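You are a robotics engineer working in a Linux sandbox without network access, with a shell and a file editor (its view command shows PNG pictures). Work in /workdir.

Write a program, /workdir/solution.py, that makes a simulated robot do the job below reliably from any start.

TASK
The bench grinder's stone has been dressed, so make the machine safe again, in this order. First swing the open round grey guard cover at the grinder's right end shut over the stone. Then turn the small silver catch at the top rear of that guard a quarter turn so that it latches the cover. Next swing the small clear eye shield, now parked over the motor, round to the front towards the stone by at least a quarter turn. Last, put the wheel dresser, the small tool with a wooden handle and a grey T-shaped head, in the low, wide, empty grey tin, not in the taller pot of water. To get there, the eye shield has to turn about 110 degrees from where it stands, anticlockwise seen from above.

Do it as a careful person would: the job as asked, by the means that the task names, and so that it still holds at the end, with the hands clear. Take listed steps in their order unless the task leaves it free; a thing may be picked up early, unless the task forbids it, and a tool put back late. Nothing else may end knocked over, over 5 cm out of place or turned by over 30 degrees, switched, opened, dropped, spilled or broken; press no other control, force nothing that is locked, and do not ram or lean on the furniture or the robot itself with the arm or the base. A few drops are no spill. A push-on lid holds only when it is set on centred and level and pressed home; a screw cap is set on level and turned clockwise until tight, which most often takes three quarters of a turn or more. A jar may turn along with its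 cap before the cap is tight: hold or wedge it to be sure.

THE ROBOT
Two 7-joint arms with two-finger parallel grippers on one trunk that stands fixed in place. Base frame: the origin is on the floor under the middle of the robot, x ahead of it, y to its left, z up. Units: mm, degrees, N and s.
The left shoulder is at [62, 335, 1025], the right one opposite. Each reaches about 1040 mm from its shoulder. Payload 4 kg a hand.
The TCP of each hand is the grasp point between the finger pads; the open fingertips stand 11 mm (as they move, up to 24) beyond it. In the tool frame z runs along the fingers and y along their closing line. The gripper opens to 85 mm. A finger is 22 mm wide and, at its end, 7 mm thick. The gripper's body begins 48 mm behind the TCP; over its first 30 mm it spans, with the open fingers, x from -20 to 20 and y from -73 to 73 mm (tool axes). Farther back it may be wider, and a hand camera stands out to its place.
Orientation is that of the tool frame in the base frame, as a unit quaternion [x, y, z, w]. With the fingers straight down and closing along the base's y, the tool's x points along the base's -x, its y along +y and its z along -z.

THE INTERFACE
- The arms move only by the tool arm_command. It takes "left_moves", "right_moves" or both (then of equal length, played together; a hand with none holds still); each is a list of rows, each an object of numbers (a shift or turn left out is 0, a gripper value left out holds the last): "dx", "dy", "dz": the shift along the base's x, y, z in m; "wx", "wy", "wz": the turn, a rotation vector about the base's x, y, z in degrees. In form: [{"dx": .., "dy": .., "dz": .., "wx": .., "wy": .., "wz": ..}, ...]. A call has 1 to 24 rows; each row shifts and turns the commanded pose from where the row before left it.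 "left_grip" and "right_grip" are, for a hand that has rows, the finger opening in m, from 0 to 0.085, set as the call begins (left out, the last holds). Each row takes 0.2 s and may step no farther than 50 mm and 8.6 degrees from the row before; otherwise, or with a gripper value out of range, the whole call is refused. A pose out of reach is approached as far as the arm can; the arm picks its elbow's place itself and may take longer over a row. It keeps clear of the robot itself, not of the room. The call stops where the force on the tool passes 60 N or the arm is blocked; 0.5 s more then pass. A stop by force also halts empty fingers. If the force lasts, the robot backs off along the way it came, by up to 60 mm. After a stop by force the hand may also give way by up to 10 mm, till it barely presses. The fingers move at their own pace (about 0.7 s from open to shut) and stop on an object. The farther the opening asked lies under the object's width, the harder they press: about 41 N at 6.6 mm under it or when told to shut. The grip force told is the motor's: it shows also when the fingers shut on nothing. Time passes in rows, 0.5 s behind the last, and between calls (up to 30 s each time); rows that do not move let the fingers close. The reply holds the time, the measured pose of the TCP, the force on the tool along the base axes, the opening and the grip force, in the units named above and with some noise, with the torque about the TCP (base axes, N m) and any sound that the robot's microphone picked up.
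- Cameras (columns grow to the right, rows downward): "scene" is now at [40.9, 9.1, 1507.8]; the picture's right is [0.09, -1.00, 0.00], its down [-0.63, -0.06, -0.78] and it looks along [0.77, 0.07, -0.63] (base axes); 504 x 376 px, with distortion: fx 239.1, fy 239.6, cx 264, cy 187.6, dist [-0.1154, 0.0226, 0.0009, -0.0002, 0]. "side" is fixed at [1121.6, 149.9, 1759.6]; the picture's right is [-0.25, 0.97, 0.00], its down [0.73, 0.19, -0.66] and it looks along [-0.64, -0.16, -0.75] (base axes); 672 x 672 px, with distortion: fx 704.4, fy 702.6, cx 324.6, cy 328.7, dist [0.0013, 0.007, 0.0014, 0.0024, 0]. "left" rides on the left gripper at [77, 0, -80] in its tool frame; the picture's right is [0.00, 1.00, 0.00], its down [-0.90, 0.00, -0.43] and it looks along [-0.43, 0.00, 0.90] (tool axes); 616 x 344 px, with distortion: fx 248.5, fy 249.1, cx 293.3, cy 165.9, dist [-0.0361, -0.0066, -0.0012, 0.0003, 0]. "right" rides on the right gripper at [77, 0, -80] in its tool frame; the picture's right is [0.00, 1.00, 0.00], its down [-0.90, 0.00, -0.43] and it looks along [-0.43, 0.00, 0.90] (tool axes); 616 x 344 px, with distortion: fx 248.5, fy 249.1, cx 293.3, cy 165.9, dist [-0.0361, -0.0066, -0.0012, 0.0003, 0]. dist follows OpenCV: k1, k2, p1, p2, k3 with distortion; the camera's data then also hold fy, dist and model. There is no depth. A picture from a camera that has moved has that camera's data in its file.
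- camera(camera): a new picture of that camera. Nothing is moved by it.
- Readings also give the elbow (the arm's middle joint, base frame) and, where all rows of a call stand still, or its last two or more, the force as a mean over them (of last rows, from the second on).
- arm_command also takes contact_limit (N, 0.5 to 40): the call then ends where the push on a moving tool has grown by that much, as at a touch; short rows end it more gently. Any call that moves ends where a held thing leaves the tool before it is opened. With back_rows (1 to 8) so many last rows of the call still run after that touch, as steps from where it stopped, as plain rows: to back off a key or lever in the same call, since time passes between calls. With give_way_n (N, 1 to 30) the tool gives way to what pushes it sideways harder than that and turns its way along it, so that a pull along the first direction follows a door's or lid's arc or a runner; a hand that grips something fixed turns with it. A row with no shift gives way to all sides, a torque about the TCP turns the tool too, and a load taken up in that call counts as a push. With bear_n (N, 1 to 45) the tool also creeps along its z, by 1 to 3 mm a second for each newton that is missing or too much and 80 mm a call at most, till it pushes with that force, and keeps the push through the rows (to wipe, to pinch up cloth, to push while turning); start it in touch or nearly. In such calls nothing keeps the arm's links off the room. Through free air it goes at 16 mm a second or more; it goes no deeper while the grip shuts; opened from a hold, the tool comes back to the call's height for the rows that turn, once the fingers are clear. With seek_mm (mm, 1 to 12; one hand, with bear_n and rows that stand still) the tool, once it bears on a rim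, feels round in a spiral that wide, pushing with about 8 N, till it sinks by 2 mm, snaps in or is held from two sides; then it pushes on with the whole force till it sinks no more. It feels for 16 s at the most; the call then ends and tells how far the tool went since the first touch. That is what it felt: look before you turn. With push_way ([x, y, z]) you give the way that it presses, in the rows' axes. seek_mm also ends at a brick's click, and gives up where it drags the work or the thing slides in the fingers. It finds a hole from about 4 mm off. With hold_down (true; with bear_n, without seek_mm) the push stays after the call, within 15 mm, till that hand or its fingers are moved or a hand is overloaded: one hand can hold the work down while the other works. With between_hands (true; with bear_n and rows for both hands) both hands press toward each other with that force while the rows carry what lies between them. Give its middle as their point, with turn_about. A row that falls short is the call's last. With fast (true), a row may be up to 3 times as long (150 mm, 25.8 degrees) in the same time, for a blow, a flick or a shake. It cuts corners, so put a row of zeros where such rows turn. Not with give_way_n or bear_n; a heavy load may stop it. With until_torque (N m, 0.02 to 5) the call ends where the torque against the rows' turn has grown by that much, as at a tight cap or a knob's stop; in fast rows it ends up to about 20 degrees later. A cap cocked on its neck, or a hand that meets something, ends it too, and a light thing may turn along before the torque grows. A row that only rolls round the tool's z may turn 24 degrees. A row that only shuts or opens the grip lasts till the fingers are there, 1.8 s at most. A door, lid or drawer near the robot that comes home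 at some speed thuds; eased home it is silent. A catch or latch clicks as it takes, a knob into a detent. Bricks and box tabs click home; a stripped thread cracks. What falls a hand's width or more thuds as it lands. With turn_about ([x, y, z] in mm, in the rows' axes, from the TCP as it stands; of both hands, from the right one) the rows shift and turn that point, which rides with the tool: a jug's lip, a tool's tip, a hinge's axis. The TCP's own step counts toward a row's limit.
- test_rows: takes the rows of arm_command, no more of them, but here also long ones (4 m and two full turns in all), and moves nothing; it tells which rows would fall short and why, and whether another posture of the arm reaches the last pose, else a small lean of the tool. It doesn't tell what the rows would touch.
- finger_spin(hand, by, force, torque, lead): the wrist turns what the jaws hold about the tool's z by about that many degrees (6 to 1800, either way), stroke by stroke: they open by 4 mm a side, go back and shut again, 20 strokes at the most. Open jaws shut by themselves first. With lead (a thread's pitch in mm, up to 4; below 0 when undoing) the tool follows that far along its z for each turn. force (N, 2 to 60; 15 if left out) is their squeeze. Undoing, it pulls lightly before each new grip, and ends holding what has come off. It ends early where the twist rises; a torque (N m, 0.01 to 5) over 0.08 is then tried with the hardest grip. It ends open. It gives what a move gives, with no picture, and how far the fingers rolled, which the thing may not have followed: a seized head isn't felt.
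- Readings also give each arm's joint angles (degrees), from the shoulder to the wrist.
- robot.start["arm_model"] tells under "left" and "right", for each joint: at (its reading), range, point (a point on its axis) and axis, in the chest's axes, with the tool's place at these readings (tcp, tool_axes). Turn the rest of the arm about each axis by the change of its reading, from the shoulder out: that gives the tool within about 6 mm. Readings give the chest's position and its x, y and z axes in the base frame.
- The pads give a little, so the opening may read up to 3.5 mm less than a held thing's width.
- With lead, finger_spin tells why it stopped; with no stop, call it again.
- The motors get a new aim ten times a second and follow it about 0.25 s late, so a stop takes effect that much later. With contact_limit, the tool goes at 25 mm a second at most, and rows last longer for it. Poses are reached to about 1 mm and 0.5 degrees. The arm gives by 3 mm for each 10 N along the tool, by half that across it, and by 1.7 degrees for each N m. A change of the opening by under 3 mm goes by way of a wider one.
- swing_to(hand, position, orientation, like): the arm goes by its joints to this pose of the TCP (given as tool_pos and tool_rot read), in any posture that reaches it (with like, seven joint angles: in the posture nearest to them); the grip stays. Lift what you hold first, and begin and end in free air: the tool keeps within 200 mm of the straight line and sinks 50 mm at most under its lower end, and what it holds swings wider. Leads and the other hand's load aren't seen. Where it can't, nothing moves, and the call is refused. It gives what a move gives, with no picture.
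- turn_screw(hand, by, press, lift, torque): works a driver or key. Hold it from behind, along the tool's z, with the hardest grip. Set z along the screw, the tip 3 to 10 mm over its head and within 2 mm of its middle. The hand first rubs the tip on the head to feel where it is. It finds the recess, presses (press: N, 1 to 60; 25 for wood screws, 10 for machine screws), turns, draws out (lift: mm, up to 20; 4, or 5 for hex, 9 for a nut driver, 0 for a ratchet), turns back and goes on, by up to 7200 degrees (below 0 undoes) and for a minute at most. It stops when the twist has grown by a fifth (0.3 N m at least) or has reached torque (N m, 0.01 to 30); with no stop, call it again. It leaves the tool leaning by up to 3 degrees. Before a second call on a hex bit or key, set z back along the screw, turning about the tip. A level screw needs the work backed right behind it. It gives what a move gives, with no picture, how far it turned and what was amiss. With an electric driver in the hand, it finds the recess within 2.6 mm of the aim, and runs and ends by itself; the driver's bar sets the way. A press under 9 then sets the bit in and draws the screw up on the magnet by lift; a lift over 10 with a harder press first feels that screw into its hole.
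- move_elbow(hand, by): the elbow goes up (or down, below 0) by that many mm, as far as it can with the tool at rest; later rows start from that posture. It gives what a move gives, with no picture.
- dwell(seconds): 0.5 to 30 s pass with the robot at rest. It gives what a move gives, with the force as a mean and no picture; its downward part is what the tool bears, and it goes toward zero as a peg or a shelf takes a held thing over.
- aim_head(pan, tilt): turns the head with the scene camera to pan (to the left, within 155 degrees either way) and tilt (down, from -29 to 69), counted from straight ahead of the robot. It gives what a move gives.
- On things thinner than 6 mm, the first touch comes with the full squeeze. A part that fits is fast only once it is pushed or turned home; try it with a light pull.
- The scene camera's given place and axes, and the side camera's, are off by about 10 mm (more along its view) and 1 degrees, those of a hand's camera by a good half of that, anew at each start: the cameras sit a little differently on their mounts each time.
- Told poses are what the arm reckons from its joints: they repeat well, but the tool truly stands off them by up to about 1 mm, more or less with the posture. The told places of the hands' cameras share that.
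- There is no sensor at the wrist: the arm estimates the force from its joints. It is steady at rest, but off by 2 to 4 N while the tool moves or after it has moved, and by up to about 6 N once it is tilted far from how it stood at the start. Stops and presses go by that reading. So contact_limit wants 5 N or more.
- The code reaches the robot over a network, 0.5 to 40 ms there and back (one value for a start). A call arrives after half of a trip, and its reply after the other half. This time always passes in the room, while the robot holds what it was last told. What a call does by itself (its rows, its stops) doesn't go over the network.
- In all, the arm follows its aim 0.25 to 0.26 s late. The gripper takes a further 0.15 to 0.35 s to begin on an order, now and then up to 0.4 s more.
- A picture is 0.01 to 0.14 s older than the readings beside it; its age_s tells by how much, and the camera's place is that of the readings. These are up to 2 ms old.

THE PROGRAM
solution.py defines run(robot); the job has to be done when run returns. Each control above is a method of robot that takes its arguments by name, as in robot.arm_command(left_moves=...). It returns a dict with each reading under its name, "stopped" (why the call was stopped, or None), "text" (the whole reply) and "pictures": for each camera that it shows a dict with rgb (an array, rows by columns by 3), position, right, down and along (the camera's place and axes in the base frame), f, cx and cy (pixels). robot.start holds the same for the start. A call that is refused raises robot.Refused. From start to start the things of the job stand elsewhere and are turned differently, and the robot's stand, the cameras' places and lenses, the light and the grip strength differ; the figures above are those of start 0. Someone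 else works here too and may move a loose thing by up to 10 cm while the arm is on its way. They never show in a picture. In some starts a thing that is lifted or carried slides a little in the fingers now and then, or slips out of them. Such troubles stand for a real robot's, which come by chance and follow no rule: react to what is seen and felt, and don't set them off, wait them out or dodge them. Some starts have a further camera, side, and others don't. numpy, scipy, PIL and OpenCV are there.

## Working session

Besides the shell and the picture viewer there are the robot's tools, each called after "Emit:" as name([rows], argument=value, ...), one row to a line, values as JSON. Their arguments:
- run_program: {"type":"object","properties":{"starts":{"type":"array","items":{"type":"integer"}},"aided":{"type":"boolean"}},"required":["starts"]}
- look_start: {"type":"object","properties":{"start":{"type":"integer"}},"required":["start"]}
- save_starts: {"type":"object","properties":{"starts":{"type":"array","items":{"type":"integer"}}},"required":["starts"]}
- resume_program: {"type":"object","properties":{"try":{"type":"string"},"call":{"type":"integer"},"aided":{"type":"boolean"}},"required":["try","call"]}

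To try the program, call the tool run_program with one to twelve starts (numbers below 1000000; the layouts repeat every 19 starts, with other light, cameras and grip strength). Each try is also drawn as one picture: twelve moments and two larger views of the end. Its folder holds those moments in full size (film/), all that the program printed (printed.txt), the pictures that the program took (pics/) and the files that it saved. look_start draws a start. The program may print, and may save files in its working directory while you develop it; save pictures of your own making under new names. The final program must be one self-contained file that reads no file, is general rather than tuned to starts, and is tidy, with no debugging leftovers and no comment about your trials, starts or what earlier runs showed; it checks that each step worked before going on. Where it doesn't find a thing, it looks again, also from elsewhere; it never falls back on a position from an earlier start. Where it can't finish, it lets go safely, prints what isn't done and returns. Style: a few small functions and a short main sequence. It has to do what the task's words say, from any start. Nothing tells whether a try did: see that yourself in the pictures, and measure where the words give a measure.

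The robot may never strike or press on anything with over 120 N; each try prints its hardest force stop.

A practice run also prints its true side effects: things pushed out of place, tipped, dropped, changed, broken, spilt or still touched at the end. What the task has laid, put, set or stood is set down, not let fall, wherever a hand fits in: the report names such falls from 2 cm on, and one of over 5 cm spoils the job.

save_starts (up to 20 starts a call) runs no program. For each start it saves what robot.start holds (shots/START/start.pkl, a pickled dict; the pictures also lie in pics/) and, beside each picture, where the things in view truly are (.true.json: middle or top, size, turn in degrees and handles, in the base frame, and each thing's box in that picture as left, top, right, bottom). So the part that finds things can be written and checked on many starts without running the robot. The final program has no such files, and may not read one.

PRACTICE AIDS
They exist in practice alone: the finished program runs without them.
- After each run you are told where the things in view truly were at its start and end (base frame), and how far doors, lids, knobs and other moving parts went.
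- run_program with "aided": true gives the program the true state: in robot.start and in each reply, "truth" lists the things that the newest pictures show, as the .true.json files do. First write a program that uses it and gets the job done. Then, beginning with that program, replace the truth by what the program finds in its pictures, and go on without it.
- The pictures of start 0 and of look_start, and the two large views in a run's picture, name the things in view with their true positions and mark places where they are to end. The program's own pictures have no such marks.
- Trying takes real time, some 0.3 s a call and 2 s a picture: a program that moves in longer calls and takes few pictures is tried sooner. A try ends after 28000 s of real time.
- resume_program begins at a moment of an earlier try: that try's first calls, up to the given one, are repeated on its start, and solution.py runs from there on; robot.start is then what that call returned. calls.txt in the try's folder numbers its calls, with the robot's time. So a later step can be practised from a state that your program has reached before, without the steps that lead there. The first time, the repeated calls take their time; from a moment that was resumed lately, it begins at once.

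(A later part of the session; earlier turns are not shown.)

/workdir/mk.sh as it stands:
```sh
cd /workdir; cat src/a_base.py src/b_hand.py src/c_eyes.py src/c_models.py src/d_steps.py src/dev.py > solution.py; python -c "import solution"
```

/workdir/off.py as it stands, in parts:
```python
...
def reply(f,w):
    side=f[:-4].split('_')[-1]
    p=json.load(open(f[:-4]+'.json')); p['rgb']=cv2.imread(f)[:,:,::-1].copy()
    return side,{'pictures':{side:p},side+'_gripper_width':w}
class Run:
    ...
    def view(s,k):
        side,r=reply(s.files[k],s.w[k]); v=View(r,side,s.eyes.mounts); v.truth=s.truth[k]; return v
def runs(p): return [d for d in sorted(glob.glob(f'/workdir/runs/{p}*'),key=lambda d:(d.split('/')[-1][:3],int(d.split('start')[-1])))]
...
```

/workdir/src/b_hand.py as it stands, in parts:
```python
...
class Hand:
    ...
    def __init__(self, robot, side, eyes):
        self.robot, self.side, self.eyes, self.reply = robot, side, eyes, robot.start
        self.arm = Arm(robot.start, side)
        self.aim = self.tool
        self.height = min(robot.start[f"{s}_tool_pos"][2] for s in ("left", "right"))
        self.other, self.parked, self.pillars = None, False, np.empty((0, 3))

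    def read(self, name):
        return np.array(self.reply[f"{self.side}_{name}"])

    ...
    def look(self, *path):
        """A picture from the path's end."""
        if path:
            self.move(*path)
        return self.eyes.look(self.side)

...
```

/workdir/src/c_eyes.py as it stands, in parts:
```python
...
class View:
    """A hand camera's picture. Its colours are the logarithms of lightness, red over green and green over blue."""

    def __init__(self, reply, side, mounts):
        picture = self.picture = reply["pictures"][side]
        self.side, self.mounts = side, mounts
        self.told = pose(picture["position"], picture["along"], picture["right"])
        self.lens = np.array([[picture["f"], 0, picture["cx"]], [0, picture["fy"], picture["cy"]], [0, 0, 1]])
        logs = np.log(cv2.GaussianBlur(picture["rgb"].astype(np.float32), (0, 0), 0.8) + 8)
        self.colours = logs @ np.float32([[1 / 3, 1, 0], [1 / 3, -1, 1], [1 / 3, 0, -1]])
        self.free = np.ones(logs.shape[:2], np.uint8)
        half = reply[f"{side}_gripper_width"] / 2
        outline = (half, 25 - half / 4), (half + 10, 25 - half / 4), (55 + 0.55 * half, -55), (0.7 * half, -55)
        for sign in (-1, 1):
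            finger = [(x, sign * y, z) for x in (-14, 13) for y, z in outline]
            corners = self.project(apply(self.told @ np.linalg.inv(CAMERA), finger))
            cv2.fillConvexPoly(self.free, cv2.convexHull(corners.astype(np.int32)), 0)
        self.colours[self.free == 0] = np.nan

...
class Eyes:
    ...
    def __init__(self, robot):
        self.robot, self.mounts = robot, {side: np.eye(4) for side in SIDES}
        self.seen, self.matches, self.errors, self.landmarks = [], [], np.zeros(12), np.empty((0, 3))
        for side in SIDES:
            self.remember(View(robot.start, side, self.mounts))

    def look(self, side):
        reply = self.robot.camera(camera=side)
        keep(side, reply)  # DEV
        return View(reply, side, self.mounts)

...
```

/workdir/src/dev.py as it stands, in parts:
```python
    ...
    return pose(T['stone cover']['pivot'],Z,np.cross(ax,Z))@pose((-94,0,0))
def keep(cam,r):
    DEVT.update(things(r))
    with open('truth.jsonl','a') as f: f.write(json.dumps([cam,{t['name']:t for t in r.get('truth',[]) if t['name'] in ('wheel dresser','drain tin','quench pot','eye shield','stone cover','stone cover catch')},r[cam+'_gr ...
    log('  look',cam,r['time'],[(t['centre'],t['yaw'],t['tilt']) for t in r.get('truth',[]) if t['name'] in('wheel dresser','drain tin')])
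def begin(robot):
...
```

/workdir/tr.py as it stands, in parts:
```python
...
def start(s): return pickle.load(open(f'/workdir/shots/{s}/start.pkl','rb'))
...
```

Emit:
run_program(starts=[13,1,16], aided=true)

```text
start 13: the program crashed; ended at 14 s after 5 calls; force stops 0; side effects: none; picture: runs/007_start13/film.png
truly, at the start (base frame, mm): stone cover middle [660.0, 132.0, 975.0], turned to 85.0 degrees (shut 0.0, open 85.0); stone cover catch middle [633.0, 214.0, 1054.0], turned to 90.0 degrees (shut 0.0, open 90.0); eye shield middle [563.0, 314.0, 1087.0], turned to 0.0 degrees (shut 0.0, open 125.0); wheel dresser middle [631.0, -325.0, 869.0], turned 45.0 degrees; drain tin middle [903.0, 121.0, 891.0], turned 101.0 degrees; tool rest middle [479.0, 261.0, 966.0], slid to 0.0 (shut 0.0, open 16.0); tool rest wing nut middle [492.0, 284.0, 942.0], turned to 0.0 degrees (shut 0.0, open 180.0); grinding wheel middle [569.0, 247.0, 975.0], turned to 0.0 degrees (shut 0.0, open 360.0); grinder switch middle [506.0, 372.0, 897.0], turned to -13.0 degrees (shut -13.0, open 13.0); wire wheel middle [570.0, 494.0, 975.0], turned to 0.0 degrees (shut 0.0, open 360.0); wire wheel cover catch middle [624.0, 533.0, 1052.0], turned to 0.0 degrees (shut 0.0, open 90.0); wire wheel cover middle [578.0, 530.0, 978.0], turned to 0.0 degrees (shut 0.0, open 85.0)
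truly, at the end (base frame, mm): stone cover middle [660.0, 132.0, 975.0], turned to 85.0 degrees (shut 0.0, open 85.0); stone cover catch middle [633.0, 214.0, 1054.0], turned to 90.0 degrees (shut 0.0, open 90.0); eye shield middle [563.0, 314.0, 1087.0], turned to 0.0 degrees (shut 0.0, open 125.0); wheel dresser middle [631.0, -325.0, 869.0], turned 45.0 degrees; drain tin middle [903.0, 121.0, 891.0], turned 101.0 degrees; wire wheel cover catch middle [624.0, 533.0, 1052.0], turned to 0.0 degrees (shut 0.0, open 90.0); wire wheel cover middle [578.0, 530.0, 978.0], turned to 0.0 degrees (shut 0.0, open 85.0); wire wheel middle [570.0, 494.0, 975.0], turned to 0.0 degrees (shut 0.0, open 360.0); pipe tee middle [553.0, 710.0, 874.0], turned 70.0 degrees; bolt middle [525.0, 740.0, 866.0], turned -80.0 degrees; clevis middle [589.0, 639.0, 882.0], turned -93.0 degrees; grinder switch middle [506.0, 372.0, 897.0], turned to -13.0 degrees (shut -13.0, open 13.0); tool rest middle [479.0, 261.0, 966.0], slid to 0.0 (shut 0.0, open 16.0); grinding wheel middle [569.0, 247.0, 975.0], turned to 0.0 degrees (shut 0.0, open 360.0)
truly, parts that move: stone cover turns from 0 (shut) to 85 (open) degrees: 85 at the start, 85 to 85 on the way, 85 at the end; stone cover catch turns from 0 (shut) to 90 (open) degrees: 90 at the start, 90 to 90 on the way, 90 at the end; eye shield turns from 0 (shut) to 125 (open) degrees: 0 at the start, 0 to 0 on the way, 0 at the end; tool rest slides from 0 (shut) to 16 (open) mm: 0 at the start, 0 to 0 on the way, 0 at the end; tool rest wing nut turns from 0 (shut) to 180 (open) degrees: 0 at the start, 0 to 0 on the way, 0 at the end; grinding wheel turns from 0 (shut) to 360 (open) degrees: 0 at the start, 0 to 0 on the way, 0 at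 the end; grinder switch turns from -13 (shut) to 13 (open) degrees: -13 at the start, -13 to -13 on the way, -13 at the end; wire wheel turns from 0 (shut) to 360 (open) degrees: 0 at the start, 0 to 0 on the way, 0 at the end
Traceback (most recent call last):
  File "solution.py", line 819, in run
    grinder = persist(find_grinder, 2, hands)
  File "solution.py", line 795, in persist
    return step(*arguments)
  File "solution.py", line 507, in find_grinder
    views = look_from(hands, [[viewpoint((x, y, hands[0].height + 100), (620, y + 330, 900))] for x, y in places])
  File "solution.py", line 490, in look_from
    views.append(hand.look(frame))
                 ~~~~~~~~~^^^^^^^
  File "solution.py", line 189, in look
    return self.eyes.look(self.side)
           ~~~~~~~~~~~~~~^^^^^^^^^^^
  File "solution.py", line 333, in look
    keep(side, reply)  # DEV
    ~~~~^^^^^^^^^^^^^
  File "solution.py", line 850, in keep
    with open('truth.jsonl','a') as f: f.write(json.dumps([cam,{t['name']:t for t in r.get('truth',[]) if t['name'] in ('wheel dresser','drain tin','quench pot','eye shield','stone cover','stone cover catch')},r[cam+'_gripper_width'],list(r[cam+'_tool_pos']),list(r[cam+'_tool_rot'])])+'\n')
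                                                                                                                                                                                                                  ~^^^^^^^^^^^^^^^^^^^^^^
KeyError: 'right_gripper_width'

start 1: the program crashed; ended at 14 s after 5 calls; force stops 0; side effects: none; picture: runs/007_start1/film.png
truly, at the start (base frame, mm): stone cover middle [660.0, 32.0, 975.0], turned to 85.0 degrees (shut 0.0, open 85.0); stone cover catch middle [633.0, 114.0, 1054.0], turned to 90.0 degrees (shut 0.0, open 90.0); eye shield middle [563.0, 214.0, 1087.0], turned to 0.0 degrees (shut 0.0, open 125.0); wheel dresser middle [630.0, -329.0, 869.0], turned 124.0 degrees; drain tin middle [923.0, 4.0, 891.0], turned -90.0 degrees; tool rest middle [479.0, 161.0, 966.0], slid to 0.0 (shut 0.0, open 16.0); tool rest wing nut middle [492.0, 184.0, 942.0], turned to 0.0 degrees (shut 0.0, open 180.0); grinding wheel middle [569.0, 147.0, 975.0], turned to 0.0 degrees (shut 0.0, open 360.0); grinder switch middle [506.0, 272.0, 897.0], turned to -13.0 degrees (shut -13.0, open 13.0); wire wheel middle [569.0, 394.0, 975.0], turned to 0.0 degrees (shut 0.0, open 360.0); wire wheel cover catch middle [624.0, 433.0, 1052.0], turned to 0.0 degrees (shut 0.0, open 90.0); wire wheel cover middle [578.0, 430.0, 978.0], turned to 0.0 degrees (shut 0.0, open 85.0)
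truly, at the end (base frame, mm): stone cover middle [660.0, 32.0, 975.0], turned to 85.0 degrees (shut 0.0, open 85.0); stone cover catch middle [633.0, 114.0, 1054.0], turned to 90.0 degrees (shut 0.0, open 90.0); eye shield middle [563.0, 214.0, 1087.0], turned to 0.0 degrees (shut 0.0, open 125.0); wheel dresser middle [630.0, -329.0, 869.0], turned 124.0 degrees; drain tin middle [923.0, 4.0, 891.0], turned -90.0 degrees; tool rest middle [479.0, 161.0, 966.0], slid to 0.0 (shut 0.0, open 16.0); grinding wheel middle [569.0, 147.0, 975.0], turned to 0.0 degrees (shut 0.0, open 360.0); wire wheel cover catch middle [624.0, 433.0, 1052.0], turned to 0.0 degrees (shut 0.0, open 90.0); wire wheel cover middle [578.0, 430.0, 978.0], turned to 0.0 degrees (shut 0.0, open 85.0); tool rest wing nut middle [492.0, 184.0, 942.0], turned to 0.0 degrees (shut 0.0, open 180.0); tie wire middle [516.0, 574.0, 863.0]; bolt middle [525.0, 640.0, 866.0], turned -80.0 degrees; wire wheel middle [569.0, 394.0, 975.0], turned to 0.0 degrees (shut 0.0, open 360.0); pipe tee middle [553.0, 610.0, 874.0], turned 70.0 degrees; clevis middle [589.0, 539.0, 882.0], turned -93.0 degrees
truly, parts that move: stone cover turns from 0 (shut) to 85 (open) degrees: 85 at the start, 85 to 85 on the way, 85 at the end; stone cover catch turns from 0 (shut) to 90 (open) degrees: 90 at the start, 90 to 90 on the way, 90 at the end; eye shield turns from 0 (shut) to 125 (open) degrees: 0 at the start, 0 to 0 on the way, 0 at the end; tool rest slides from 0 (shut) to 16 (open) mm: 0 at the start, 0 to 0 on the way, 0 at the end; tool rest wing nut turns from 0 (shut) to 180 (open) degrees: 0 at the start, 0 to 0 on the way, 0 at the end; grinding wheel turns from 0 (shut) to 360 (open) degrees: 0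 at the start, 0 to 0 on the way, 0 at the end; grinder switch turns from -13 (shut) to 13 (open) degrees: -13 at the start, -13 to -13 on the way, -13 at the end; wire wheel turns from 0 (shut) to 360 (open) degrees: 0 at the start, 0 to 0 on the way, 0 at the end
Traceback (most recent call last):
  File "solution.py", line 819, in run
    grinder = persist(find_grinder, 2, hands)
  File "solution.py", line 795, in persist
    return step(*arguments)
  File "solution.py", line 507, in find_grinder
    views = look_from(hands, [[viewpoint((x, y, hands[0].height + 100), (620, y + 330, 900))] for x, y in places])
  File "solution.py", line 490, in look_from
    views.append(hand.look(frame))
                 ~~~~~~~~~^^^^^^^
  File "solution.py", line 189, in look
    return self.eyes.look(self.side)
           ~~~~~~~~~~~~~~^^^^^^^^^^^
  File "solution.py", line 333, in look
    keep(side, reply)  # DEV
    ~~~~^^^^^^^^^^^^^
  File "solution.py", line 850, in keep
    with open('truth.jsonl','a') as f: f.write(json.dumps([cam,{t['name']:t for t in r.get('truth',[]) if t['name'] in ('wheel dresser','drain tin','quench pot','eye shield','stone cover','stone cover catch')},r[cam+'_gripper_width'],list(r[cam+'_tool_pos']),list(r[cam+'_tool_rot'])])+'\n')
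                                                                                                                                                                                                                  ~^^^^^^^^^^^^^^^^^^^^^^
KeyError: 'right_gripper_width'

start 16: the program crashed; ended at 13 s after 5 calls; force stops 0; side effects: none; picture: runs/007_start16/film.png
truly, at the start (base frame, mm): stone cover middle [561.0, -302.0, 975.0], turned to 85.0 degrees (shut 0.0, open 85.0); stone cover catch middle [599.0, -225.0, 1054.0], turned to 90.0 degrees (shut 0.0, open 90.0); eye shield middle [620.0, -105.0, 1087.0], turned to 0.0 degrees (shut 0.0, open 125.0); wheel dresser middle [405.0, -367.0, 869.0], turned -32.0 degrees; drain tin middle [726.0, -508.0, 891.0], turned -135.0 degrees; tool rest middle [523.0, -84.0, 966.0], slid to 0.0 (shut 0.0, open 16.0); grinding wheel middle [577.0, -157.0, 975.0], turned to 0.0 degrees (shut 0.0, open 360.0); grinder switch middle [621.0, -23.0, 897.0], turned to -13.0 degrees (shut -13.0, open 13.0); quench pot middle [569.0, -541.0, 910.0], turned -135.0 degrees
truly, at the end (base frame, mm): stone cover middle [561.0, -302.0, 975.0], turned to 85.0 degrees (shut 0.0, open 85.0); stone cover catch middle [599.0, -225.0, 1054.0], turned to 90.0 degrees (shut 0.0, open 90.0); eye shield middle [620.0, -105.0, 1087.0], turned to 0.0 degrees (shut 0.0, open 125.0); wheel dresser middle [405.0, -367.0, 869.0], turned -32.0 degrees; drain tin middle [726.0, -508.0, 891.0], turned -135.0 degrees; tool rest middle [523.0, -84.0, 966.0], slid to 0.0 (shut 0.0, open 16.0); grinding wheel middle [577.0, -157.0, 975.0], turned to 0.0 degrees (shut 0.0, open 360.0); grinder switch middle [621.0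, -23.0, 897.0], turned to -13.0 degrees (shut -13.0, open 13.0); plaited rope middle [728.0, -221.0, 971.0]; plaited rope middle [764.0, -192.0, 982.0]; wire wheel middle [752.0, 18.0, 975.0], turned to 0.0 degrees (shut 0.0, open 360.0); plaited rope middle [767.0, -222.0, 986.0]; wire wheel cover catch middle [818.0, 7.0, 1052.0], turned to 0.0 degrees (shut 0.0, open 90.0); right bit case catch middle [757.0, -304.0, 983.0], turned to -0.0 degrees (shut 0.0, open 70.0); wire wheel cover middle [783.0, 37.0, 978.0], turned to 0.0 degrees (shut 0.0, open 85.0); left bit case catch middle [789.0, -263.0, 983.0], turned to -0.0 degrees (shut 0.0, open 70.0)
truly, parts that move: stone cover turns from 0 (shut) to 85 (open) degrees: 85 at the start, 85 to 85 on the way, 85 at the end; stone cover catch turns from 0 (shut) to 90 (open) degrees: 90 at the start, 90 to 90 on the way, 90 at the end; eye shield turns from 0 (shut) to 125 (open) degrees: 0 at the start, 0 to 0 on the way, 0 at the end; tool rest slides from 0 (shut) to 16 (open) mm: 0 at the start, 0 to 0 on the way, 0 at the end; grinding wheel turns from 0 (shut) to 360 (open) degrees: 0 at the start, 0 to 0 on the way, 0 at the end; grinder switch turns from -13 (shut) to 13 (open) degrees: -13 at the start, -13 to -13 on the way, -13 at the end; wire wheel turns from 0 (shut) to 360 (open) degrees: 0 at the start, 0 to 0 on the way, 0 at the end; wire wheel cover catch turns from 0 (shut) to 90 (open) degrees: 0 at the start, 0 to 0 on the way, 0 at the end
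Traceback (most recent call last):
  File "solution.py", line 819, in run
    grinder = persist(find_grinder, 2, hands)
  File "solution.py", line 795, in persist
    return step(*arguments)
  File "solution.py", line 507, in find_grinder
    views = look_from(hands, [[viewpoint((x, y, hands[0].height + 100), (620, y + 330, 900))] for x, y in places])
  File "solution.py", line 490, in look_from
    views.append(hand.look(frame))
                 ~~~~~~~~~^^^^^^^
  File "solution.py", line 189, in look
    return self.eyes.look(self.side)
           ~~~~~~~~~~~~~~^^^^^^^^^^^
  File "solution.py", line 333, in look
    keep(side, reply)  # DEV
    ~~~~^^^^^^^^^^^^^
  File "solution.py", line 850, in keep
    with open('truth.jsonl','a') as f: f.write(json.dumps([cam,{t['name']:t for t in r.get('truth',[]) if t['name'] in ('wheel dresser','drain tin','quench pot','eye shield','stone cover','stone cover catch')},r[cam+'_gripper_width'],list(r[cam+'_tool_pos']),list(r[cam+'_tool_rot'])])+'\n')
                                                                                                                                                                                                                  ~^^^^^^^^^^^^^^^^^^^^^^
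KeyError: 'right_gripper_width'
```

```bash
cd /workdir && python - <<'E'
s=open('src/c_eyes.py').read()
s=s.replace("def __init__(self, reply, side, mounts):","def __init__(self, reply, side, opening, mounts):")
s=s.replace('''        half = reply[f"{side}_gripper_width"] / 2\n''','''        half = opening / 2\n''')
s=s.replace("View(robot.start, side, self.mounts)",'View(robot.start, side, robot.start[f"{side}_gripper_width"], self.mounts)')
s=s.replace("def look(self, side):","def look(self, side, opening):").replace("keep(side, reply)","keep(side, reply, opening)").replace("View(reply, side, self.mounts)","View(reply, side, opening, self.mounts)")
open('src/c_eyes.py','w').write(s)
s=open('src/b_hand.py').read()
s=s.replace("self.eyes.look(self.side)",'self.eyes.look(self.side, self.read("gripper_width"))')
open('src/b_hand.py','w').write(s)
s=open('src/dev.py').read()
s=s.replace("def keep(cam,r):","def keep(cam,r,w):").replace("r[cam+'_gripper_width'],list(r[cam+'_tool_pos']),list(r[cam+'_tool_rot'])","float(w)").replace("r['time']","r.get('time')")
open('src/dev.py','w').write(s)
s=open('off.py').read()
s=s.replace("View(r,side,s.eyes.mounts)","View(r,side,s.w[k],s.eyes.mounts)")
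open('off.py','w').write(s)
E
sh mk.sh; rm -rf runs/007*
```

```text
(no output)
```

Emit:
run_program(starts=[13], aided=true)

```text
start 13: the program ran to its end; ended at 167 s after 103 calls; force stops 0; side effects: none; picture: runs/008_start13/film.png
truly, at the start (base frame, mm): stone cover middle [660.0, 132.0, 975.0], turned to 85.0 degrees (shut 0.0, open 85.0); stone cover catch middle [633.0, 214.0, 1054.0], turned to 90.0 degrees (shut 0.0, open 90.0); eye shield middle [563.0, 314.0, 1087.0], turned to 0.0 degrees (shut 0.0, open 125.0); wheel dresser middle [631.0, -325.0, 869.0], turned 45.0 degrees; drain tin middle [903.0, 121.0, 891.0], turned 101.0 degrees; tool rest middle [479.0, 261.0, 966.0], slid to 0.0 (shut 0.0, open 16.0); tool rest wing nut middle [492.0, 284.0, 942.0], turned to 0.0 degrees (shut 0.0, open 180.0); grinding wheel middle [569.0, 247.0, 975.0], turned to 0.0 degrees (shut 0.0, open 360.0); grinder switch middle [506.0, 372.0, 897.0], turned to -13.0 degrees (shut -13.0, open 13.0); wire wheel middle [570.0, 494.0, 975.0], turned to 0.0 degrees (shut 0.0, open 360.0); wire wheel cover catch middle [624.0, 533.0, 1052.0], turned to 0.0 degrees (shut 0.0, open 90.0); wire wheel cover middle [578.0, 530.0, 978.0], turned to 0.0 degrees (shut 0.0, open 85.0)
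truly, at the end (base frame, mm): stone cover middle [575.0, 217.0, 975.0], turned to -0.0 degrees (shut 0.0, open 85.0); stone cover catch middle [624.0, 214.0, 1052.0], turned to -0.0 degrees (shut 0.0, open 90.0); eye shield middle [525.0, 279.0, 1087.0], turned to 111.1 degrees (shut 0.0, open 125.0); wheel dresser middle [916.0, 125.0, 907.0], turned -154.0 degrees; drain tin middle [903.0, 121.0, 891.0], turned 100.0 degrees; quench pot middle [835.0, -30.0, 910.0], turned -90.0 degrees; wire wheel cover catch middle [624.0, 533.0, 1052.0], turned to 0.0 degrees (shut 0.0, open 90.0); wire wheel cover middle [578.0, 530.0, 978.0], turned to 0.0 degrees (shut 0.0, open 85.0); wire wheel middle [570.0, 494.0, 975.0], turned to 0.0 degrees (shut 0.0, open 360.0); flat steel bar middle [885.0, -135.0, 863.0], turned -18.0 degrees; plaited rope middle [832.0, 234.0, 949.0]; right bit case catch middle [801.0, 270.0, 983.0], turned to -0.0 degrees (shut 0.0, open 70.0); centre punch middle [835.0, -200.0, 866.0], turned -32.0 degrees; jack pump lever middle [1028.0, 9.0, 919.0], turned to -0.0 degrees (shut -8.0, open 40.0); jack ram middle [1066.0, -10.0, 951.0], slid to -0.0 (shut 0.0, open 70.0); tie wire middle [516.0, 674.0, 863.0]
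truly, parts that move: stone cover turns from 0 (shut) to 85 (open) degrees: 85 at the start, -0 to 85 on the way, -0 at the end; stone cover catch turns from 0 (shut) to 90 (open) degrees: 90 at the start, -0 to 90 on the way, -0 at the end; eye shield turns from 0 (shut) to 125 (open) degrees: 0 at the start, 0 to 111.1 on the way, 111.1 at the end; tool rest slides from 0 (shut) to 16 (open) mm: 0 at the start, 0 to 0 on the way, 0 at the end; tool rest wing nut turns from 0 (shut) to 180 (open) degrees: 0 at the start, 0 to 0 on the way, 0 at the end; grinding wheel turns from 0 (shut) to 360 (open) degrees: 0 at the start, 0 to 0 on the way, 0 at the end; grinder switch turns from -13 (shut) to 13 (open) degrees: -13 at the start, -13 to -13 on the way, -13 at the end; wire wheel turns from 0 (shut) to 360 (open) degrees: 0 at the start, 0 to 0 on the way, 0 at the end
retries: []
```

```bash
cd /workdir && grep -v "^  [rl] \|^  look" runs/008_start13/log.txt | cut -c1-200
```

```text
learn 4 223 [-5.3  0.3  5.2  0.3 -0.2 -0.3]
rough 0.91 at [566.4 214.5 979.5] 2.5 err [-2.6 -6.5  4.5  2.5]
rough2 0.88 at [569.1 220.7 974. ] 2.0 err [ 0.1 -0.3 -1.   2. ]
learn 7 463 [-5.5 -1.1  1.7  0.2 -0.3  0. ]
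GRINDER 0.82 at [568.1 219.  976. ] -0.8 err [-0.9 -2.   1.  -0.8]
reach the cover right
COVER gap -0.9 True
  refused [ 17.1  23.7  -7.4  84.3 -74.5  56.5 108.2] [ 17.1  45.3   0.   74.   74.5 -79.    5.7]
reach the catch right
CATCH 3.6 91.9
reach the eye shield left
SHIELD 113.0 0.81
down right 120 0
learn 9 865 [-6.2 -1.4  4.3  0.1 -0.2 -0.2]
TIN 0.62 at [900.6 119.9 861. ] -0.8 err [-2.4 -1.1]
INSIDE 0.44 52 71
down right 60 0
learn 11 2194 [-5.  -0.9  4.2  0.2 -0.3  0. ]
DRESSER 0.93 at [ 628.4 -325.1  870. ] 46.5 err [-1.9  1.8  1.   0.   0.   1.5]
WAY right 0.8 z [-34.2   0.  -94. ] flip False
HOVER 0.89 at [ 629.5 -325.4  870. ] 45.5 err [-1.4  0.7  1.   0.   0.   0.5]
LOW 0.82 at [ 629.  -324.6  870. ] 45.3 err [-1.1  1.7  1.   0.   0.   0.3]
HELD 0.77 at [ 646.2 -325.   969.8] 45.8 err [ -1.5   1.3   1.6  -6.8 -16.9  -1.2]
  refused [  10.6   23.5    2.7   50.7   15.    90.5 -144.6] [27.6 57.9  0.  21.6 -3.  28.9  3.3]
RIM 0.51 at [903.6 121.4 861. ] -0.8 err [-0.4  0.4]
down right 120 0
learn 13 3058 [-5.  -0.5  4.2  0.2 -0.3 -0.1]
TIN 0.49 at [899.1 123.2 861. ] -0.8 err [-3.9  2.2]
INSIDE 0.79 47 152
```

Emit:
run_program(starts=[1,16,3,9,26,18], aided=true)

```text
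start 1: the program ran to its end; ended at 212 s after 132 calls; force stops 0; side effects: none; picture: runs/009_start1/film.png
truly, at the start (base frame, mm): stone cover middle [660.0, 32.0, 975.0], turned to 85.0 degrees (shut 0.0, open 85.0); stone cover catch middle [633.0, 114.0, 1054.0], turned to 90.0 degrees (shut 0.0, open 90.0); eye shield middle [563.0, 214.0, 1087.0], turned to 0.0 degrees (shut 0.0, open 125.0); wheel dresser middle [630.0, -329.0, 869.0], turned 124.0 degrees; drain tin middle [923.0, 4.0, 891.0], turned -90.0 degrees; tool rest middle [479.0, 161.0, 966.0], slid to 0.0 (shut 0.0, open 16.0); tool rest wing nut middle [492.0, 184.0, 942.0], turned to 0.0 degrees (shut 0.0, open 180.0); grinding wheel middle [569.0, 147.0, 975.0], turned to 0.0 degrees (shut 0.0, open 360.0); grinder switch middle [506.0, 272.0, 897.0], turned to -13.0 degrees (shut -13.0, open 13.0); wire wheel middle [569.0, 394.0, 975.0], turned to 0.0 degrees (shut 0.0, open 360.0); wire wheel cover catch middle [624.0, 433.0, 1052.0], turned to 0.0 degrees (shut 0.0, open 90.0); wire wheel cover middle [578.0, 430.0, 978.0], turned to 0.0 degrees (shut 0.0, open 85.0)
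truly, at the end (base frame, mm): stone cover middle [575.0, 117.0, 975.0], turned to -0.0 degrees (shut 0.0, open 85.0); stone cover catch middle [624.0, 114.0, 1052.0], turned to -0.0 degrees (shut 0.0, open 90.0); eye shield middle [525.0, 179.0, 1087.0], turned to 111.2 degrees (shut 0.0, open 125.0); wheel dresser middle [937.0, 3.0, 908.0], turned 179.0 degrees; drain tin middle [923.0, 4.0, 891.0], turned -90.0 degrees; quench pot middle [835.0, -130.0, 910.0], turned -90.0 degrees; plaited rope middle [832.0, 134.0, 949.0]; right bit case catch middle [801.0, 170.0, 983.0], turned to -0.0 degrees (shut 0.0, open 70.0); jack pump lever middle [1028.0, -91.0, 919.0], turned to -0.0 degrees (shut -8.0, open 40.0); jack ram middle [1066.0, -110.0, 951.0], slid to -0.0 (shut 0.0, open 70.0); flat steel bar middle [885.0, -235.0, 863.0], turned -18.0 degrees; bit case lid middle [831.0, 213.0, 991.0], turned to -0.0 degrees (shut 0.0, open 110.0); wire wheel cover catch middle [624.0, 433.0, 1052.0], turned to 0.0 degrees (shut 0.0, open 90.0); pliers handle middle [825.0, 229.0, 1004.0], turned to 0.0 degrees (shut 0.0, open 30.0); centre punch middle [835.0, -300.0, 866.0], turned -32.0 degrees; wire wheel cover middle [578.0, 430.0, 978.0], turned to 0.0 degrees (shut 0.0, open 85.0)
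truly, parts that move: stone cover turns from 0 (shut) to 85 (open) degrees: 85 at the start, -0 to 85 on the way, -0 at the end; stone cover catch turns from 0 (shut) to 90 (open) degrees: 90 at the start, -0 to 90 on the way, -0 at the end; eye shield turns from 0 (shut) to 125 (open) degrees: 0 at the start, 0 to 111.2 on the way, 111.2 at the end; tool rest slides from 0 (shut) to 16 (open) mm: 0 at the start, 0 to 0 on the way, 0 at the end; tool rest wing nut turns from 0 (shut) to 180 (open) degrees: 0 at the start, 0 to 0 on the way, 0 at the end; grinding wheel turns from 0 (shut) to 360 (open) degrees: 0 at the start, 0 to 0 on the way, 0 at the end; grinder switch turns from -13 (shut) to 13 (open) degrees: -13 at the start, -13 to -13 on the way, -13 at the end; wire wheel turns from 0 (shut) to 360 (open) degrees: 0 at the start, 0 to 0 on the way, 0 at the end
retries: ['the fingers have missed the dresser', 'the right hand met something on its way']

start 16: the program ran to its end; ended at 319 s after 185 calls; force stops 0; side effects: none; picture: runs/009_start16/film.png
truly, at the start (base frame, mm): stone cover middle [561.0, -302.0, 975.0], turned to 85.0 degrees (shut 0.0, open 85.0); stone cover catch middle [599.0, -225.0, 1054.0], turned to 90.0 degrees (shut 0.0, open 90.0); eye shield middle [620.0, -105.0, 1087.0], turned to 0.0 degrees (shut 0.0, open 125.0); wheel dresser middle [405.0, -367.0, 869.0], turned -32.0 degrees; drain tin middle [726.0, -508.0, 891.0], turned -135.0 degrees; tool rest middle [523.0, -84.0, 966.0], slid to 0.0 (shut 0.0, open 16.0); grinding wheel middle [577.0, -157.0, 975.0], turned to 0.0 degrees (shut 0.0, open 360.0); grinder switch middle [621.0, -23.0, 897.0], turned to -13.0 degrees (shut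 -13.0, open 13.0); quench pot middle [569.0, -541.0, 910.0], turned -135.0 degrees
truly, at the end (base frame, mm): stone cover middle [560.0, -182.0, 975.0], turned to -0.0 degrees (shut 0.0, open 85.0); stone cover catch middle [593.0, -218.0, 1052.0], turned to -0.0 degrees (shut 0.0, open 90.0); eye shield middle [569.0, -103.0, 1087.0], turned to 110.4 degrees (shut 0.0, open 125.0); wheel dresser middle [405.0, -367.0, 869.0], turned -32.0 degrees; drain tin middle [726.0, -508.0, 891.0], turned -135.0 degrees; grinding wheel middle [577.0, -157.0, 975.0], turned to 0.0 degrees (shut 0.0, open 360.0); tool rest middle [523.0, -84.0, 966.0], slid to 0.0 (shut 0.0, open 16.0); quench pot middle [569.0, -541.0, 910.0], turned -135.0 degrees; right bit case catch middle [757.0, -304.0, 983.0], turned to -0.0 degrees (shut 0.0, open 70.0); plaited rope middle [728.0, -221.0, 971.0]; plaited rope middle [754.0, -352.0, 949.0]
truly, parts that move: stone cover turns from 0 (shut) to 85 (open) degrees: 85 at the start, -0 to 85 on the way, -0 at the end; stone cover catch turns from 0 (shut) to 90 (open) degrees: 90 at the start, -0 to 90 on the way, -0 at the end; eye shield turns from 0 (shut) to 125 (open) degrees: 0 at the start, 0 to 110.4 on the way, 110.4 at the end; tool rest slides from 0 (shut) to 16 (open) mm: 0 at the start, 0 to 0 on the way, 0 at the end; grinding wheel turns from 0 (shut) to 360 (open) degrees: 0 at the start, 0 to 0 on the way, 0 at the end; grinder switch turns from -13 (shut) to 13 (open) degrees: -13 at the start, -13 to -13 on the way, -13 at the end; wire wheel turns from 0 (shut) to 360 (open) degrees: 0 at the start, 0 to 0 on the way, 0 at the end; wire wheel cover catch turns from 0 (shut) to 90 (open) degrees: 0 at the start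, 0 to 0 on the way, 0 at the end
Stopped: the dresser has been moved. Not done: put the dresser in the tin.
retries: ['the dresser has been moved', 'the dresser has been moved', 'the dresser has been moved', 'the dresser has been moved', 'the dresser has been moved', 'the dresser has been moved']

start 3: the program ran to its end; ended at 185 s after 105 calls; force stops 0; side effects: none; picture: runs/009_start3/film.png
truly, at the start (base frame, mm): stone cover middle [660.0, 32.0, 975.0], turned to 85.0 degrees (shut 0.0, open 85.0); stone cover catch middle [633.0, 114.0, 1054.0], turned to 90.0 degrees (shut 0.0, open 90.0); eye shield middle [563.0, 214.0, 1087.0], turned to 0.0 degrees (shut 0.0, open 125.0); wheel dresser middle [585.0, -330.0, 869.0], turned 11.0 degrees; drain tin middle [923.0, 4.0, 891.0], turned -90.0 degrees; tool rest middle [479.0, 161.0, 966.0], slid to 0.0 (shut 0.0, open 16.0); tool rest wing nut middle [492.0, 184.0, 942.0], turned to 0.0 degrees (shut 0.0, open 180.0); grinding wheel middle [569.0, 147.0, 975.0], turned to 0.0 degrees (shut 0.0, open 360.0); grinder switch middle [506.0, 272.0, 897.0], turned to -13.0 degrees (shut -13.0, open 13.0); wire wheel middle [569.0, 394.0, 975.0], turned to 0.0 degrees (shut 0.0, open 360.0); wire wheel cover catch middle [624.0, 433.0, 1052.0], turned to 0.0 degrees (shut 0.0, open 90.0); wire wheel cover middle [578.0, 430.0, 978.0], turned to 0.0 degrees (shut 0.0, open 85.0)
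truly, at the end (base frame, mm): stone cover middle [575.0, 117.0, 975.0], turned to -0.0 degrees (shut 0.0, open 85.0); stone cover catch middle [624.0, 114.0, 1052.0], turned to -0.0 degrees (shut 0.0, open 90.0); eye shield middle [525.0, 180.0, 1087.0], turned to 109.4 degrees (shut 0.0, open 125.0); wheel dresser middle [939.0, 14.0, 909.0], turned -151.0 degrees; drain tin middle [923.0, 6.0, 891.0], turned -91.0 degrees; quench pot middle [835.0, -130.0, 910.0], turned -90.0 degrees; plaited rope middle [832.0, 134.0, 949.0]; right bit case catch middle [801.0, 170.0, 983.0], turned to -0.0 degrees (shut 0.0, open 70.0); jack pump lever middle [1028.0, -91.0, 919.0], turned to -0.0 degrees (shut -8.0, open 40.0); jack ram middle [1066.0, -110.0, 951.0], slid to -0.0 (shut 0.0, open 70.0); flat steel bar middle [885.0, -235.0, 863.0], turned -18.0 degrees; bit case lid middle [831.0, 213.0, 991.0], turned to -0.0 degrees (shut 0.0, open 110.0); pliers handle middle [825.0, 229.0, 1004.0], turned to 0.0 degrees (shut 0.0, open 30.0); wire wheel cover catch middle [624.0, 433.0, 1052.0], turned to 0.0 degrees (shut 0.0, open 90.0); centre punch middle [835.0, -300.0, 866.0], turned -32.0 degrees; pair of pliers middle [841.0, 235.0, 1006.0], turned -68.0 degrees
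truly, parts that move: stone cover turns from 0 (shut) to 85 (open) degrees: 85 at the start, -0 to 85 on the way, -0 at the end; stone cover catch turns from 0 (shut) to 90 (open) degrees: 90 at the start, -0 to 90 on the way, -0 at the end; eye shield turns from 0 (shut) to 125 (open) degrees: 0 at the start, 0 to 109.4 on the way, 109.4 at the end; tool rest slides from 0 (shut) to 16 (open) mm: 0 at the start, 0 to 0 on the way, 0 at the end; tool rest wing nut turns from 0 (shut) to 180 (open) degrees: 0 at the start, 0 to 0 on the way, 0 at the end; grinding wheel turns from 0 (shut) to 360 (open) degrees: 0 at the start, 0 to 0 on the way, 0 at the end; grinder switch turns from -13 (shut) to 13 (open) degrees: -13 at the start, -13 to -13 on the way, -13 at the end; wire wheel turns from 0 (shut) to 360 (open) degrees: 0 at the start, 0 to 0 on the way, 0 at the end
retries: []

start 9: the program ran to its end; ended at 216 s after 129 calls; force stops 0; side effects: none; picture: runs/009_start9/film.png
truly, at the start (base frame, mm): stone cover middle [661.0, 232.0, 975.0], turned to 85.0 degrees (shut 0.0, open 85.0); stone cover catch middle [633.0, 314.0, 1054.0], turned to 90.0 degrees (shut 0.0, open 90.0); eye shield middle [563.0, 414.0, 1087.0], turned to 0.0 degrees (shut 0.0, open 125.0); wheel dresser middle [544.0, 63.0, 869.0], turned 103.0 degrees; drain tin middle [923.0, 204.0, 891.0], turned -90.0 degrees; tool rest middle [479.0, 361.0, 966.0], slid to 0.0 (shut 0.0, open 16.0); grinding wheel middle [569.0, 347.0, 975.0], turned to 0.0 degrees (shut 0.0, open 360.0); grinder switch middle [506.0, 472.0, 897.0], turned to -13.0 degrees (shut -13.0, open 13.0); wire wheel middle [570.0, 594.0, 975.0], turned to 0.0 degrees (shut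 0.0, open 360.0)
truly, at the end (base frame, mm): stone cover middle [575.0, 317.0, 975.0], turned to -0.0 degrees (shut 0.0, open 85.0); stone cover catch middle [624.0, 314.0, 1052.0], turned to -0.0 degrees (shut 0.0, open 90.0); eye shield middle [526.0, 379.0, 1087.0], turned to 111.2 degrees (shut 0.0, open 125.0); wheel dresser middle [935.0, 195.0, 908.0], turned 149.0 degrees; drain tin middle [923.0, 204.0, 891.0], turned -90.0 degrees; quench pot middle [835.0, 70.0, 910.0], turned -90.0 degrees; right bit case catch middle [801.0, 370.0, 983.0], turned to -0.0 degrees (shut 0.0, open 70.0); plaited rope middle [832.0, 334.0, 949.0]; bit case lid middle [831.0, 413.0, 991.0], turned to -0.0 degrees (shut 0.0, open 110.0); pliers handle middle [825.0, 429.0, 1004.0], turned to 0.0 degrees (shut 0.0, open 30.0); pair of pliers middle [841.0, 435.0, 1006.0], turned -68.0 degrees; left bit case catch middle [794.0, 422.0, 983.0], turned to -0.0 degrees (shut 0.0, open 70.0); plaited rope middle [721.0, 408.0, 971.0]; bit case middle [829.0, 413.0, 973.0], turned -82.0 degrees; plaited rope middle [750.0, 435.0, 986.0]; grinding wheel middle [569.0, 347.0, 975.0], turned to 0.0 degrees (shut 0.0, open 360.0)
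truly, parts that move: stone cover turns from 0 (shut) to 85 (open) degrees: 85 at the start, -0 to 85 on the way, -0 at the end; stone cover catch turns from 0 (shut) to 90 (open) degrees: 90 at the start, -0 to 90 on the way, -0 at the end; eye shield turns from 0 (shut) to 125 (open) degrees: 0 at the start, 0 to 111.2 on the way, 111.2 at the end; tool rest slides from 0 (shut) to 16 (open) mm: 0 at the start, 0 to 0 on the way, 0 at the end; grinding wheel turns from 0 (shut) to 360 (open) degrees: 0 at the start, 0 to 0 on the way, 0 at the end; grinder switch turns from -13 (shut) to 13 (open) degrees: -13 at the start, -13 to -13 on the way, -13 at the end; wire wheel turns from 0 (shut) to 360 (open) degrees: 0 at the start, 0 to 0 on the way, 0 at the end; wire wheel cover catch turns from 0 (shut) to 90 (open) degrees: 0 at the start, 0 to 0 on the way, 0 at the end
retries: ['the dresser has been moved']

start 26: the program ran to its end; ended at 183 s after 101 calls; force stops 0; side effects: none; picture: runs/009_start26/film.png
truly, at the start (base frame, mm): stone cover middle [490.0, -373.0, 975.0], turned to 85.0 degrees (shut 0.0, open 85.0); stone cover catch middle [528.0, -296.0, 1054.0], turned to 90.0 degrees (shut 0.0, open 90.0); eye shield middle [549.0, -176.0, 1087.0], turned to 0.0 degrees (shut 0.0, open 125.0); wheel dresser middle [206.0, -534.0, 869.0], turned -113.0 degrees; drain tin middle [704.0, -582.0, 891.0], turned -40.0 degrees; tool rest middle [453.0, -155.0, 966.0], slid to 0.0 (shut 0.0, open 16.0); tool rest wing nut middle [478.0, -147.0, 942.0], turned to 0.0 degrees (shut 0.0, open 180.0); grinding wheel middle [507.0, -228.0, 975.0], turned to 0.0 degrees (shut 0.0, open 360.0); grinder switch middle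 [550.0, -94.0, 897.0], turned to -13.0 degrees (shut -13.0, open 13.0); wire wheel middle [681.0, -53.0, 975.0], turned to 0.0 degrees (shut 0.0, open 360.0); quench pot middle [499.0, -612.0, 910.0], turned -135.0 degrees; plaited rope middle [657.0, -292.0, 971.0]; right bit case catch middle [687.0, -375.0, 983.0], turned to -0.0 degrees (shut 0.0, open 70.0); wire wheel cover catch middle [747.0, -64.0, 1052.0], turned to 0.0 degrees (shut 0.0, open 90.0); plaited rope middle [684.0, -423.0, 949.0]; wire wheel cover middle [713.0, -34.0, 978.0], turned to 0.0 degrees (shut 0.0, open 85.0)
truly, at the end (base frame, mm): stone cover middle [489.0, -253.0, 975.0], turned to -0.0 degrees (shut 0.0, open 85.0); stone cover catch middle [522.0, -289.0, 1052.0], turned to -0.0 degrees (shut 0.0, open 90.0); eye shield middle [498.0, -174.0, 1087.0], turned to 110.8 degrees (shut 0.0, open 125.0); wheel dresser middle [720.0, -584.0, 908.0], turned 165.0 degrees; drain tin middle [704.0, -582.0, 891.0], turned -40.0 degrees; quench pot middle [499.0, -612.0, 910.0], turned -135.0 degrees; plaited rope middle [684.0, -423.0, 949.0]; right bit case catch middle [687.0, -375.0, 983.0], turned to -0.0 degrees (shut 0.0, open 70.0); jack pump lever middle [663.0, -721.0, 919.0], turned to -0.0 degrees (shut -8.0, open 40.0); jack ram middle [676.0, -761.0, 951.0], slid to -0.0 (shut 0.0, open 70.0); flat steel bar middle [460.0, -721.0, 863.0], turned -63.0 degrees; bit case lid middle [738.0, -366.0, 991.0], turned to -0.0 degrees (shut 0.0, open 110.0); centre punch middle [378.0, -732.0, 866.0], turned -77.0 degrees; pliers handle middle [745.0, -351.0, 1004.0], turned to 0.0 degrees (shut 0.0, open 30.0); pair of pliers middle [761.0, -358.0, 1006.0], turned -113.0 degrees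; left bit case catch middle [718.0, -333.0, 983.0], turned to -0.0 degrees (shut 0.0, open 70.0)
truly, parts that move: stone cover turns from 0 (shut) to 85 (open) degrees: 85 at the start, -0 to 85 on the way, -0 at the end; stone cover catch turns from 0 (shut) to 90 (open) degrees: 90 at the start, -0 to 90 on the way, -0 at the end; eye shield turns from 0 (shut) to 125 (open) degrees: 0 at the start, 0 to 110.8 on the way, 110.8 at the end; tool rest slides from 0 (shut) to 16 (open) mm: 0 at the start, 0 to 0 on the way, 0 at the end; tool rest wing nut turns from 0 (shut) to 180 (open) degrees: 0 at the start, 0 to 0 on the way, 0 at the end; grinding wheel turns from 0 (shut) to 360 (open) degrees: 0 at the start, 0 to 0 on the way, 0 at the end; grinder switch turns from -13 (shut) to 13 (open) degrees: -13 at the start, -13 to -13 on the way, -13 at the end; wire wheel turns from 0 (shut) to 360 (open) degrees: 0 at the start, 0 to 0 on the way, 0 at the end
retries: []

start 18: the program ran to its end; ended at 175 s after 102 calls; force stops 0; side effects: none; picture: runs/009_start18/film.png
truly, at the start (base frame, mm): stone cover middle [660.0, 32.0, 975.0], turned to 85.0 degrees (shut 0.0, open 85.0); stone cover catch middle [633.0, 114.0, 1054.0], turned to 90.0 degrees (shut 0.0, open 90.0); eye shield middle [563.0, 214.0, 1087.0], turned to 0.0 degrees (shut 0.0, open 125.0); wheel dresser middle [631.0, -453.0, 869.0], turned -126.0 degrees; drain tin middle [923.0, 4.0, 891.0], turned -90.0 degrees; tool rest middle [479.0, 161.0, 966.0], slid to 0.0 (shut 0.0, open 16.0); grinding wheel middle [569.0, 147.0, 975.0], turned to 0.0 degrees (shut 0.0, open 360.0); grinder switch middle [506.0, 272.0, 897.0], turned to -13.0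 degrees (shut -13.0, open 13.0); wire wheel middle [569.0, 394.0, 975.0], turned to 0.0 degrees (shut 0.0, open 360.0); wire wheel cover catch middle [624.0, 433.0, 1052.0], turned to 0.0 degrees (shut 0.0, open 90.0); wire wheel cover middle [578.0, 430.0, 978.0], turned to 0.0 degrees (shut 0.0, open 85.0); plaited rope middle [721.0, 208.0, 971.0]
truly, at the end (base frame, mm): stone cover middle [575.0, 117.0, 975.0], turned to -0.0 degrees (shut 0.0, open 85.0); stone cover catch middle [624.0, 114.0, 1052.0], turned to -0.0 degrees (shut 0.0, open 90.0); eye shield middle [525.0, 179.0, 1087.0], turned to 110.7 degrees (shut 0.0, open 125.0); wheel dresser middle [934.0, 12.0, 907.0], turned -150.0 degrees; drain tin middle [923.0, 5.0, 891.0], turned -90.0 degrees; quench pot middle [835.0, -130.0, 910.0], turned -90.0 degrees; plaited rope middle [832.0, 134.0, 949.0]; right bit case catch middle [801.0, 170.0, 983.0], turned to -0.0 degrees (shut 0.0, open 70.0); jack pump lever middle [1028.0, -91.0, 919.0], turned to -0.0 degrees (shut -8.0, open 40.0); jack ram middle [1066.0, -110.0, 951.0], slid to -0.0 (shut 0.0, open 70.0); flat steel bar middle [885.0, -235.0, 863.0], turned -18.0 degrees; bit case lid middle [831.0, 213.0, 991.0], turned to -0.0 degrees (shut 0.0, open 110.0); pliers handle middle [825.0, 229.0, 1004.0], turned to 0.0 degrees (shut 0.0, open 30.0); wire wheel cover catch middle [624.0, 433.0, 1052.0], turned to 0.0 degrees (shut 0.0, open 90.0); centre punch middle [835.0, -300.0, 866.0], turned -32.0 degrees; pair of pliers middle [841.0, 235.0, 1006.0], turned -68.0 degrees
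truly, parts that move: stone cover turns from 0 (shut) to 85 (open) degrees: 85 at the start, -0 to 85 on the way, -0 at the end; stone cover catch turns from 0 (shut) to 90 (open) degrees: 90 at the start, -0 to 90 on the way, -0 at the end; eye shield turns from 0 (shut) to 125 (open) degrees: 0 at the start, 0 to 110.7 on the way, 110.7 at the end; tool rest slides from 0 (shut) to 16 (open) mm: 0 at the start, 0 to 0 on the way, 0 at the end; grinding wheel turns from 0 (shut) to 360 (open) degrees: 0 at the start, 0 to 0 on the way, 0 at the end; grinder switch turns from -13 (shut) to 13 (open) degrees: -13 at the start, -13 to -13 on the way, -13 at the end; wire wheel turns from 0 (shut) to 360 (open) degrees: 0 at the start, 0 to 0 on the way, 0 at the end; wire wheel cover catch turns from 0 (shut) to 90 (open) degrees: 0 at the start, 0 to 0 on the way, 0 at the end
retries: []
```

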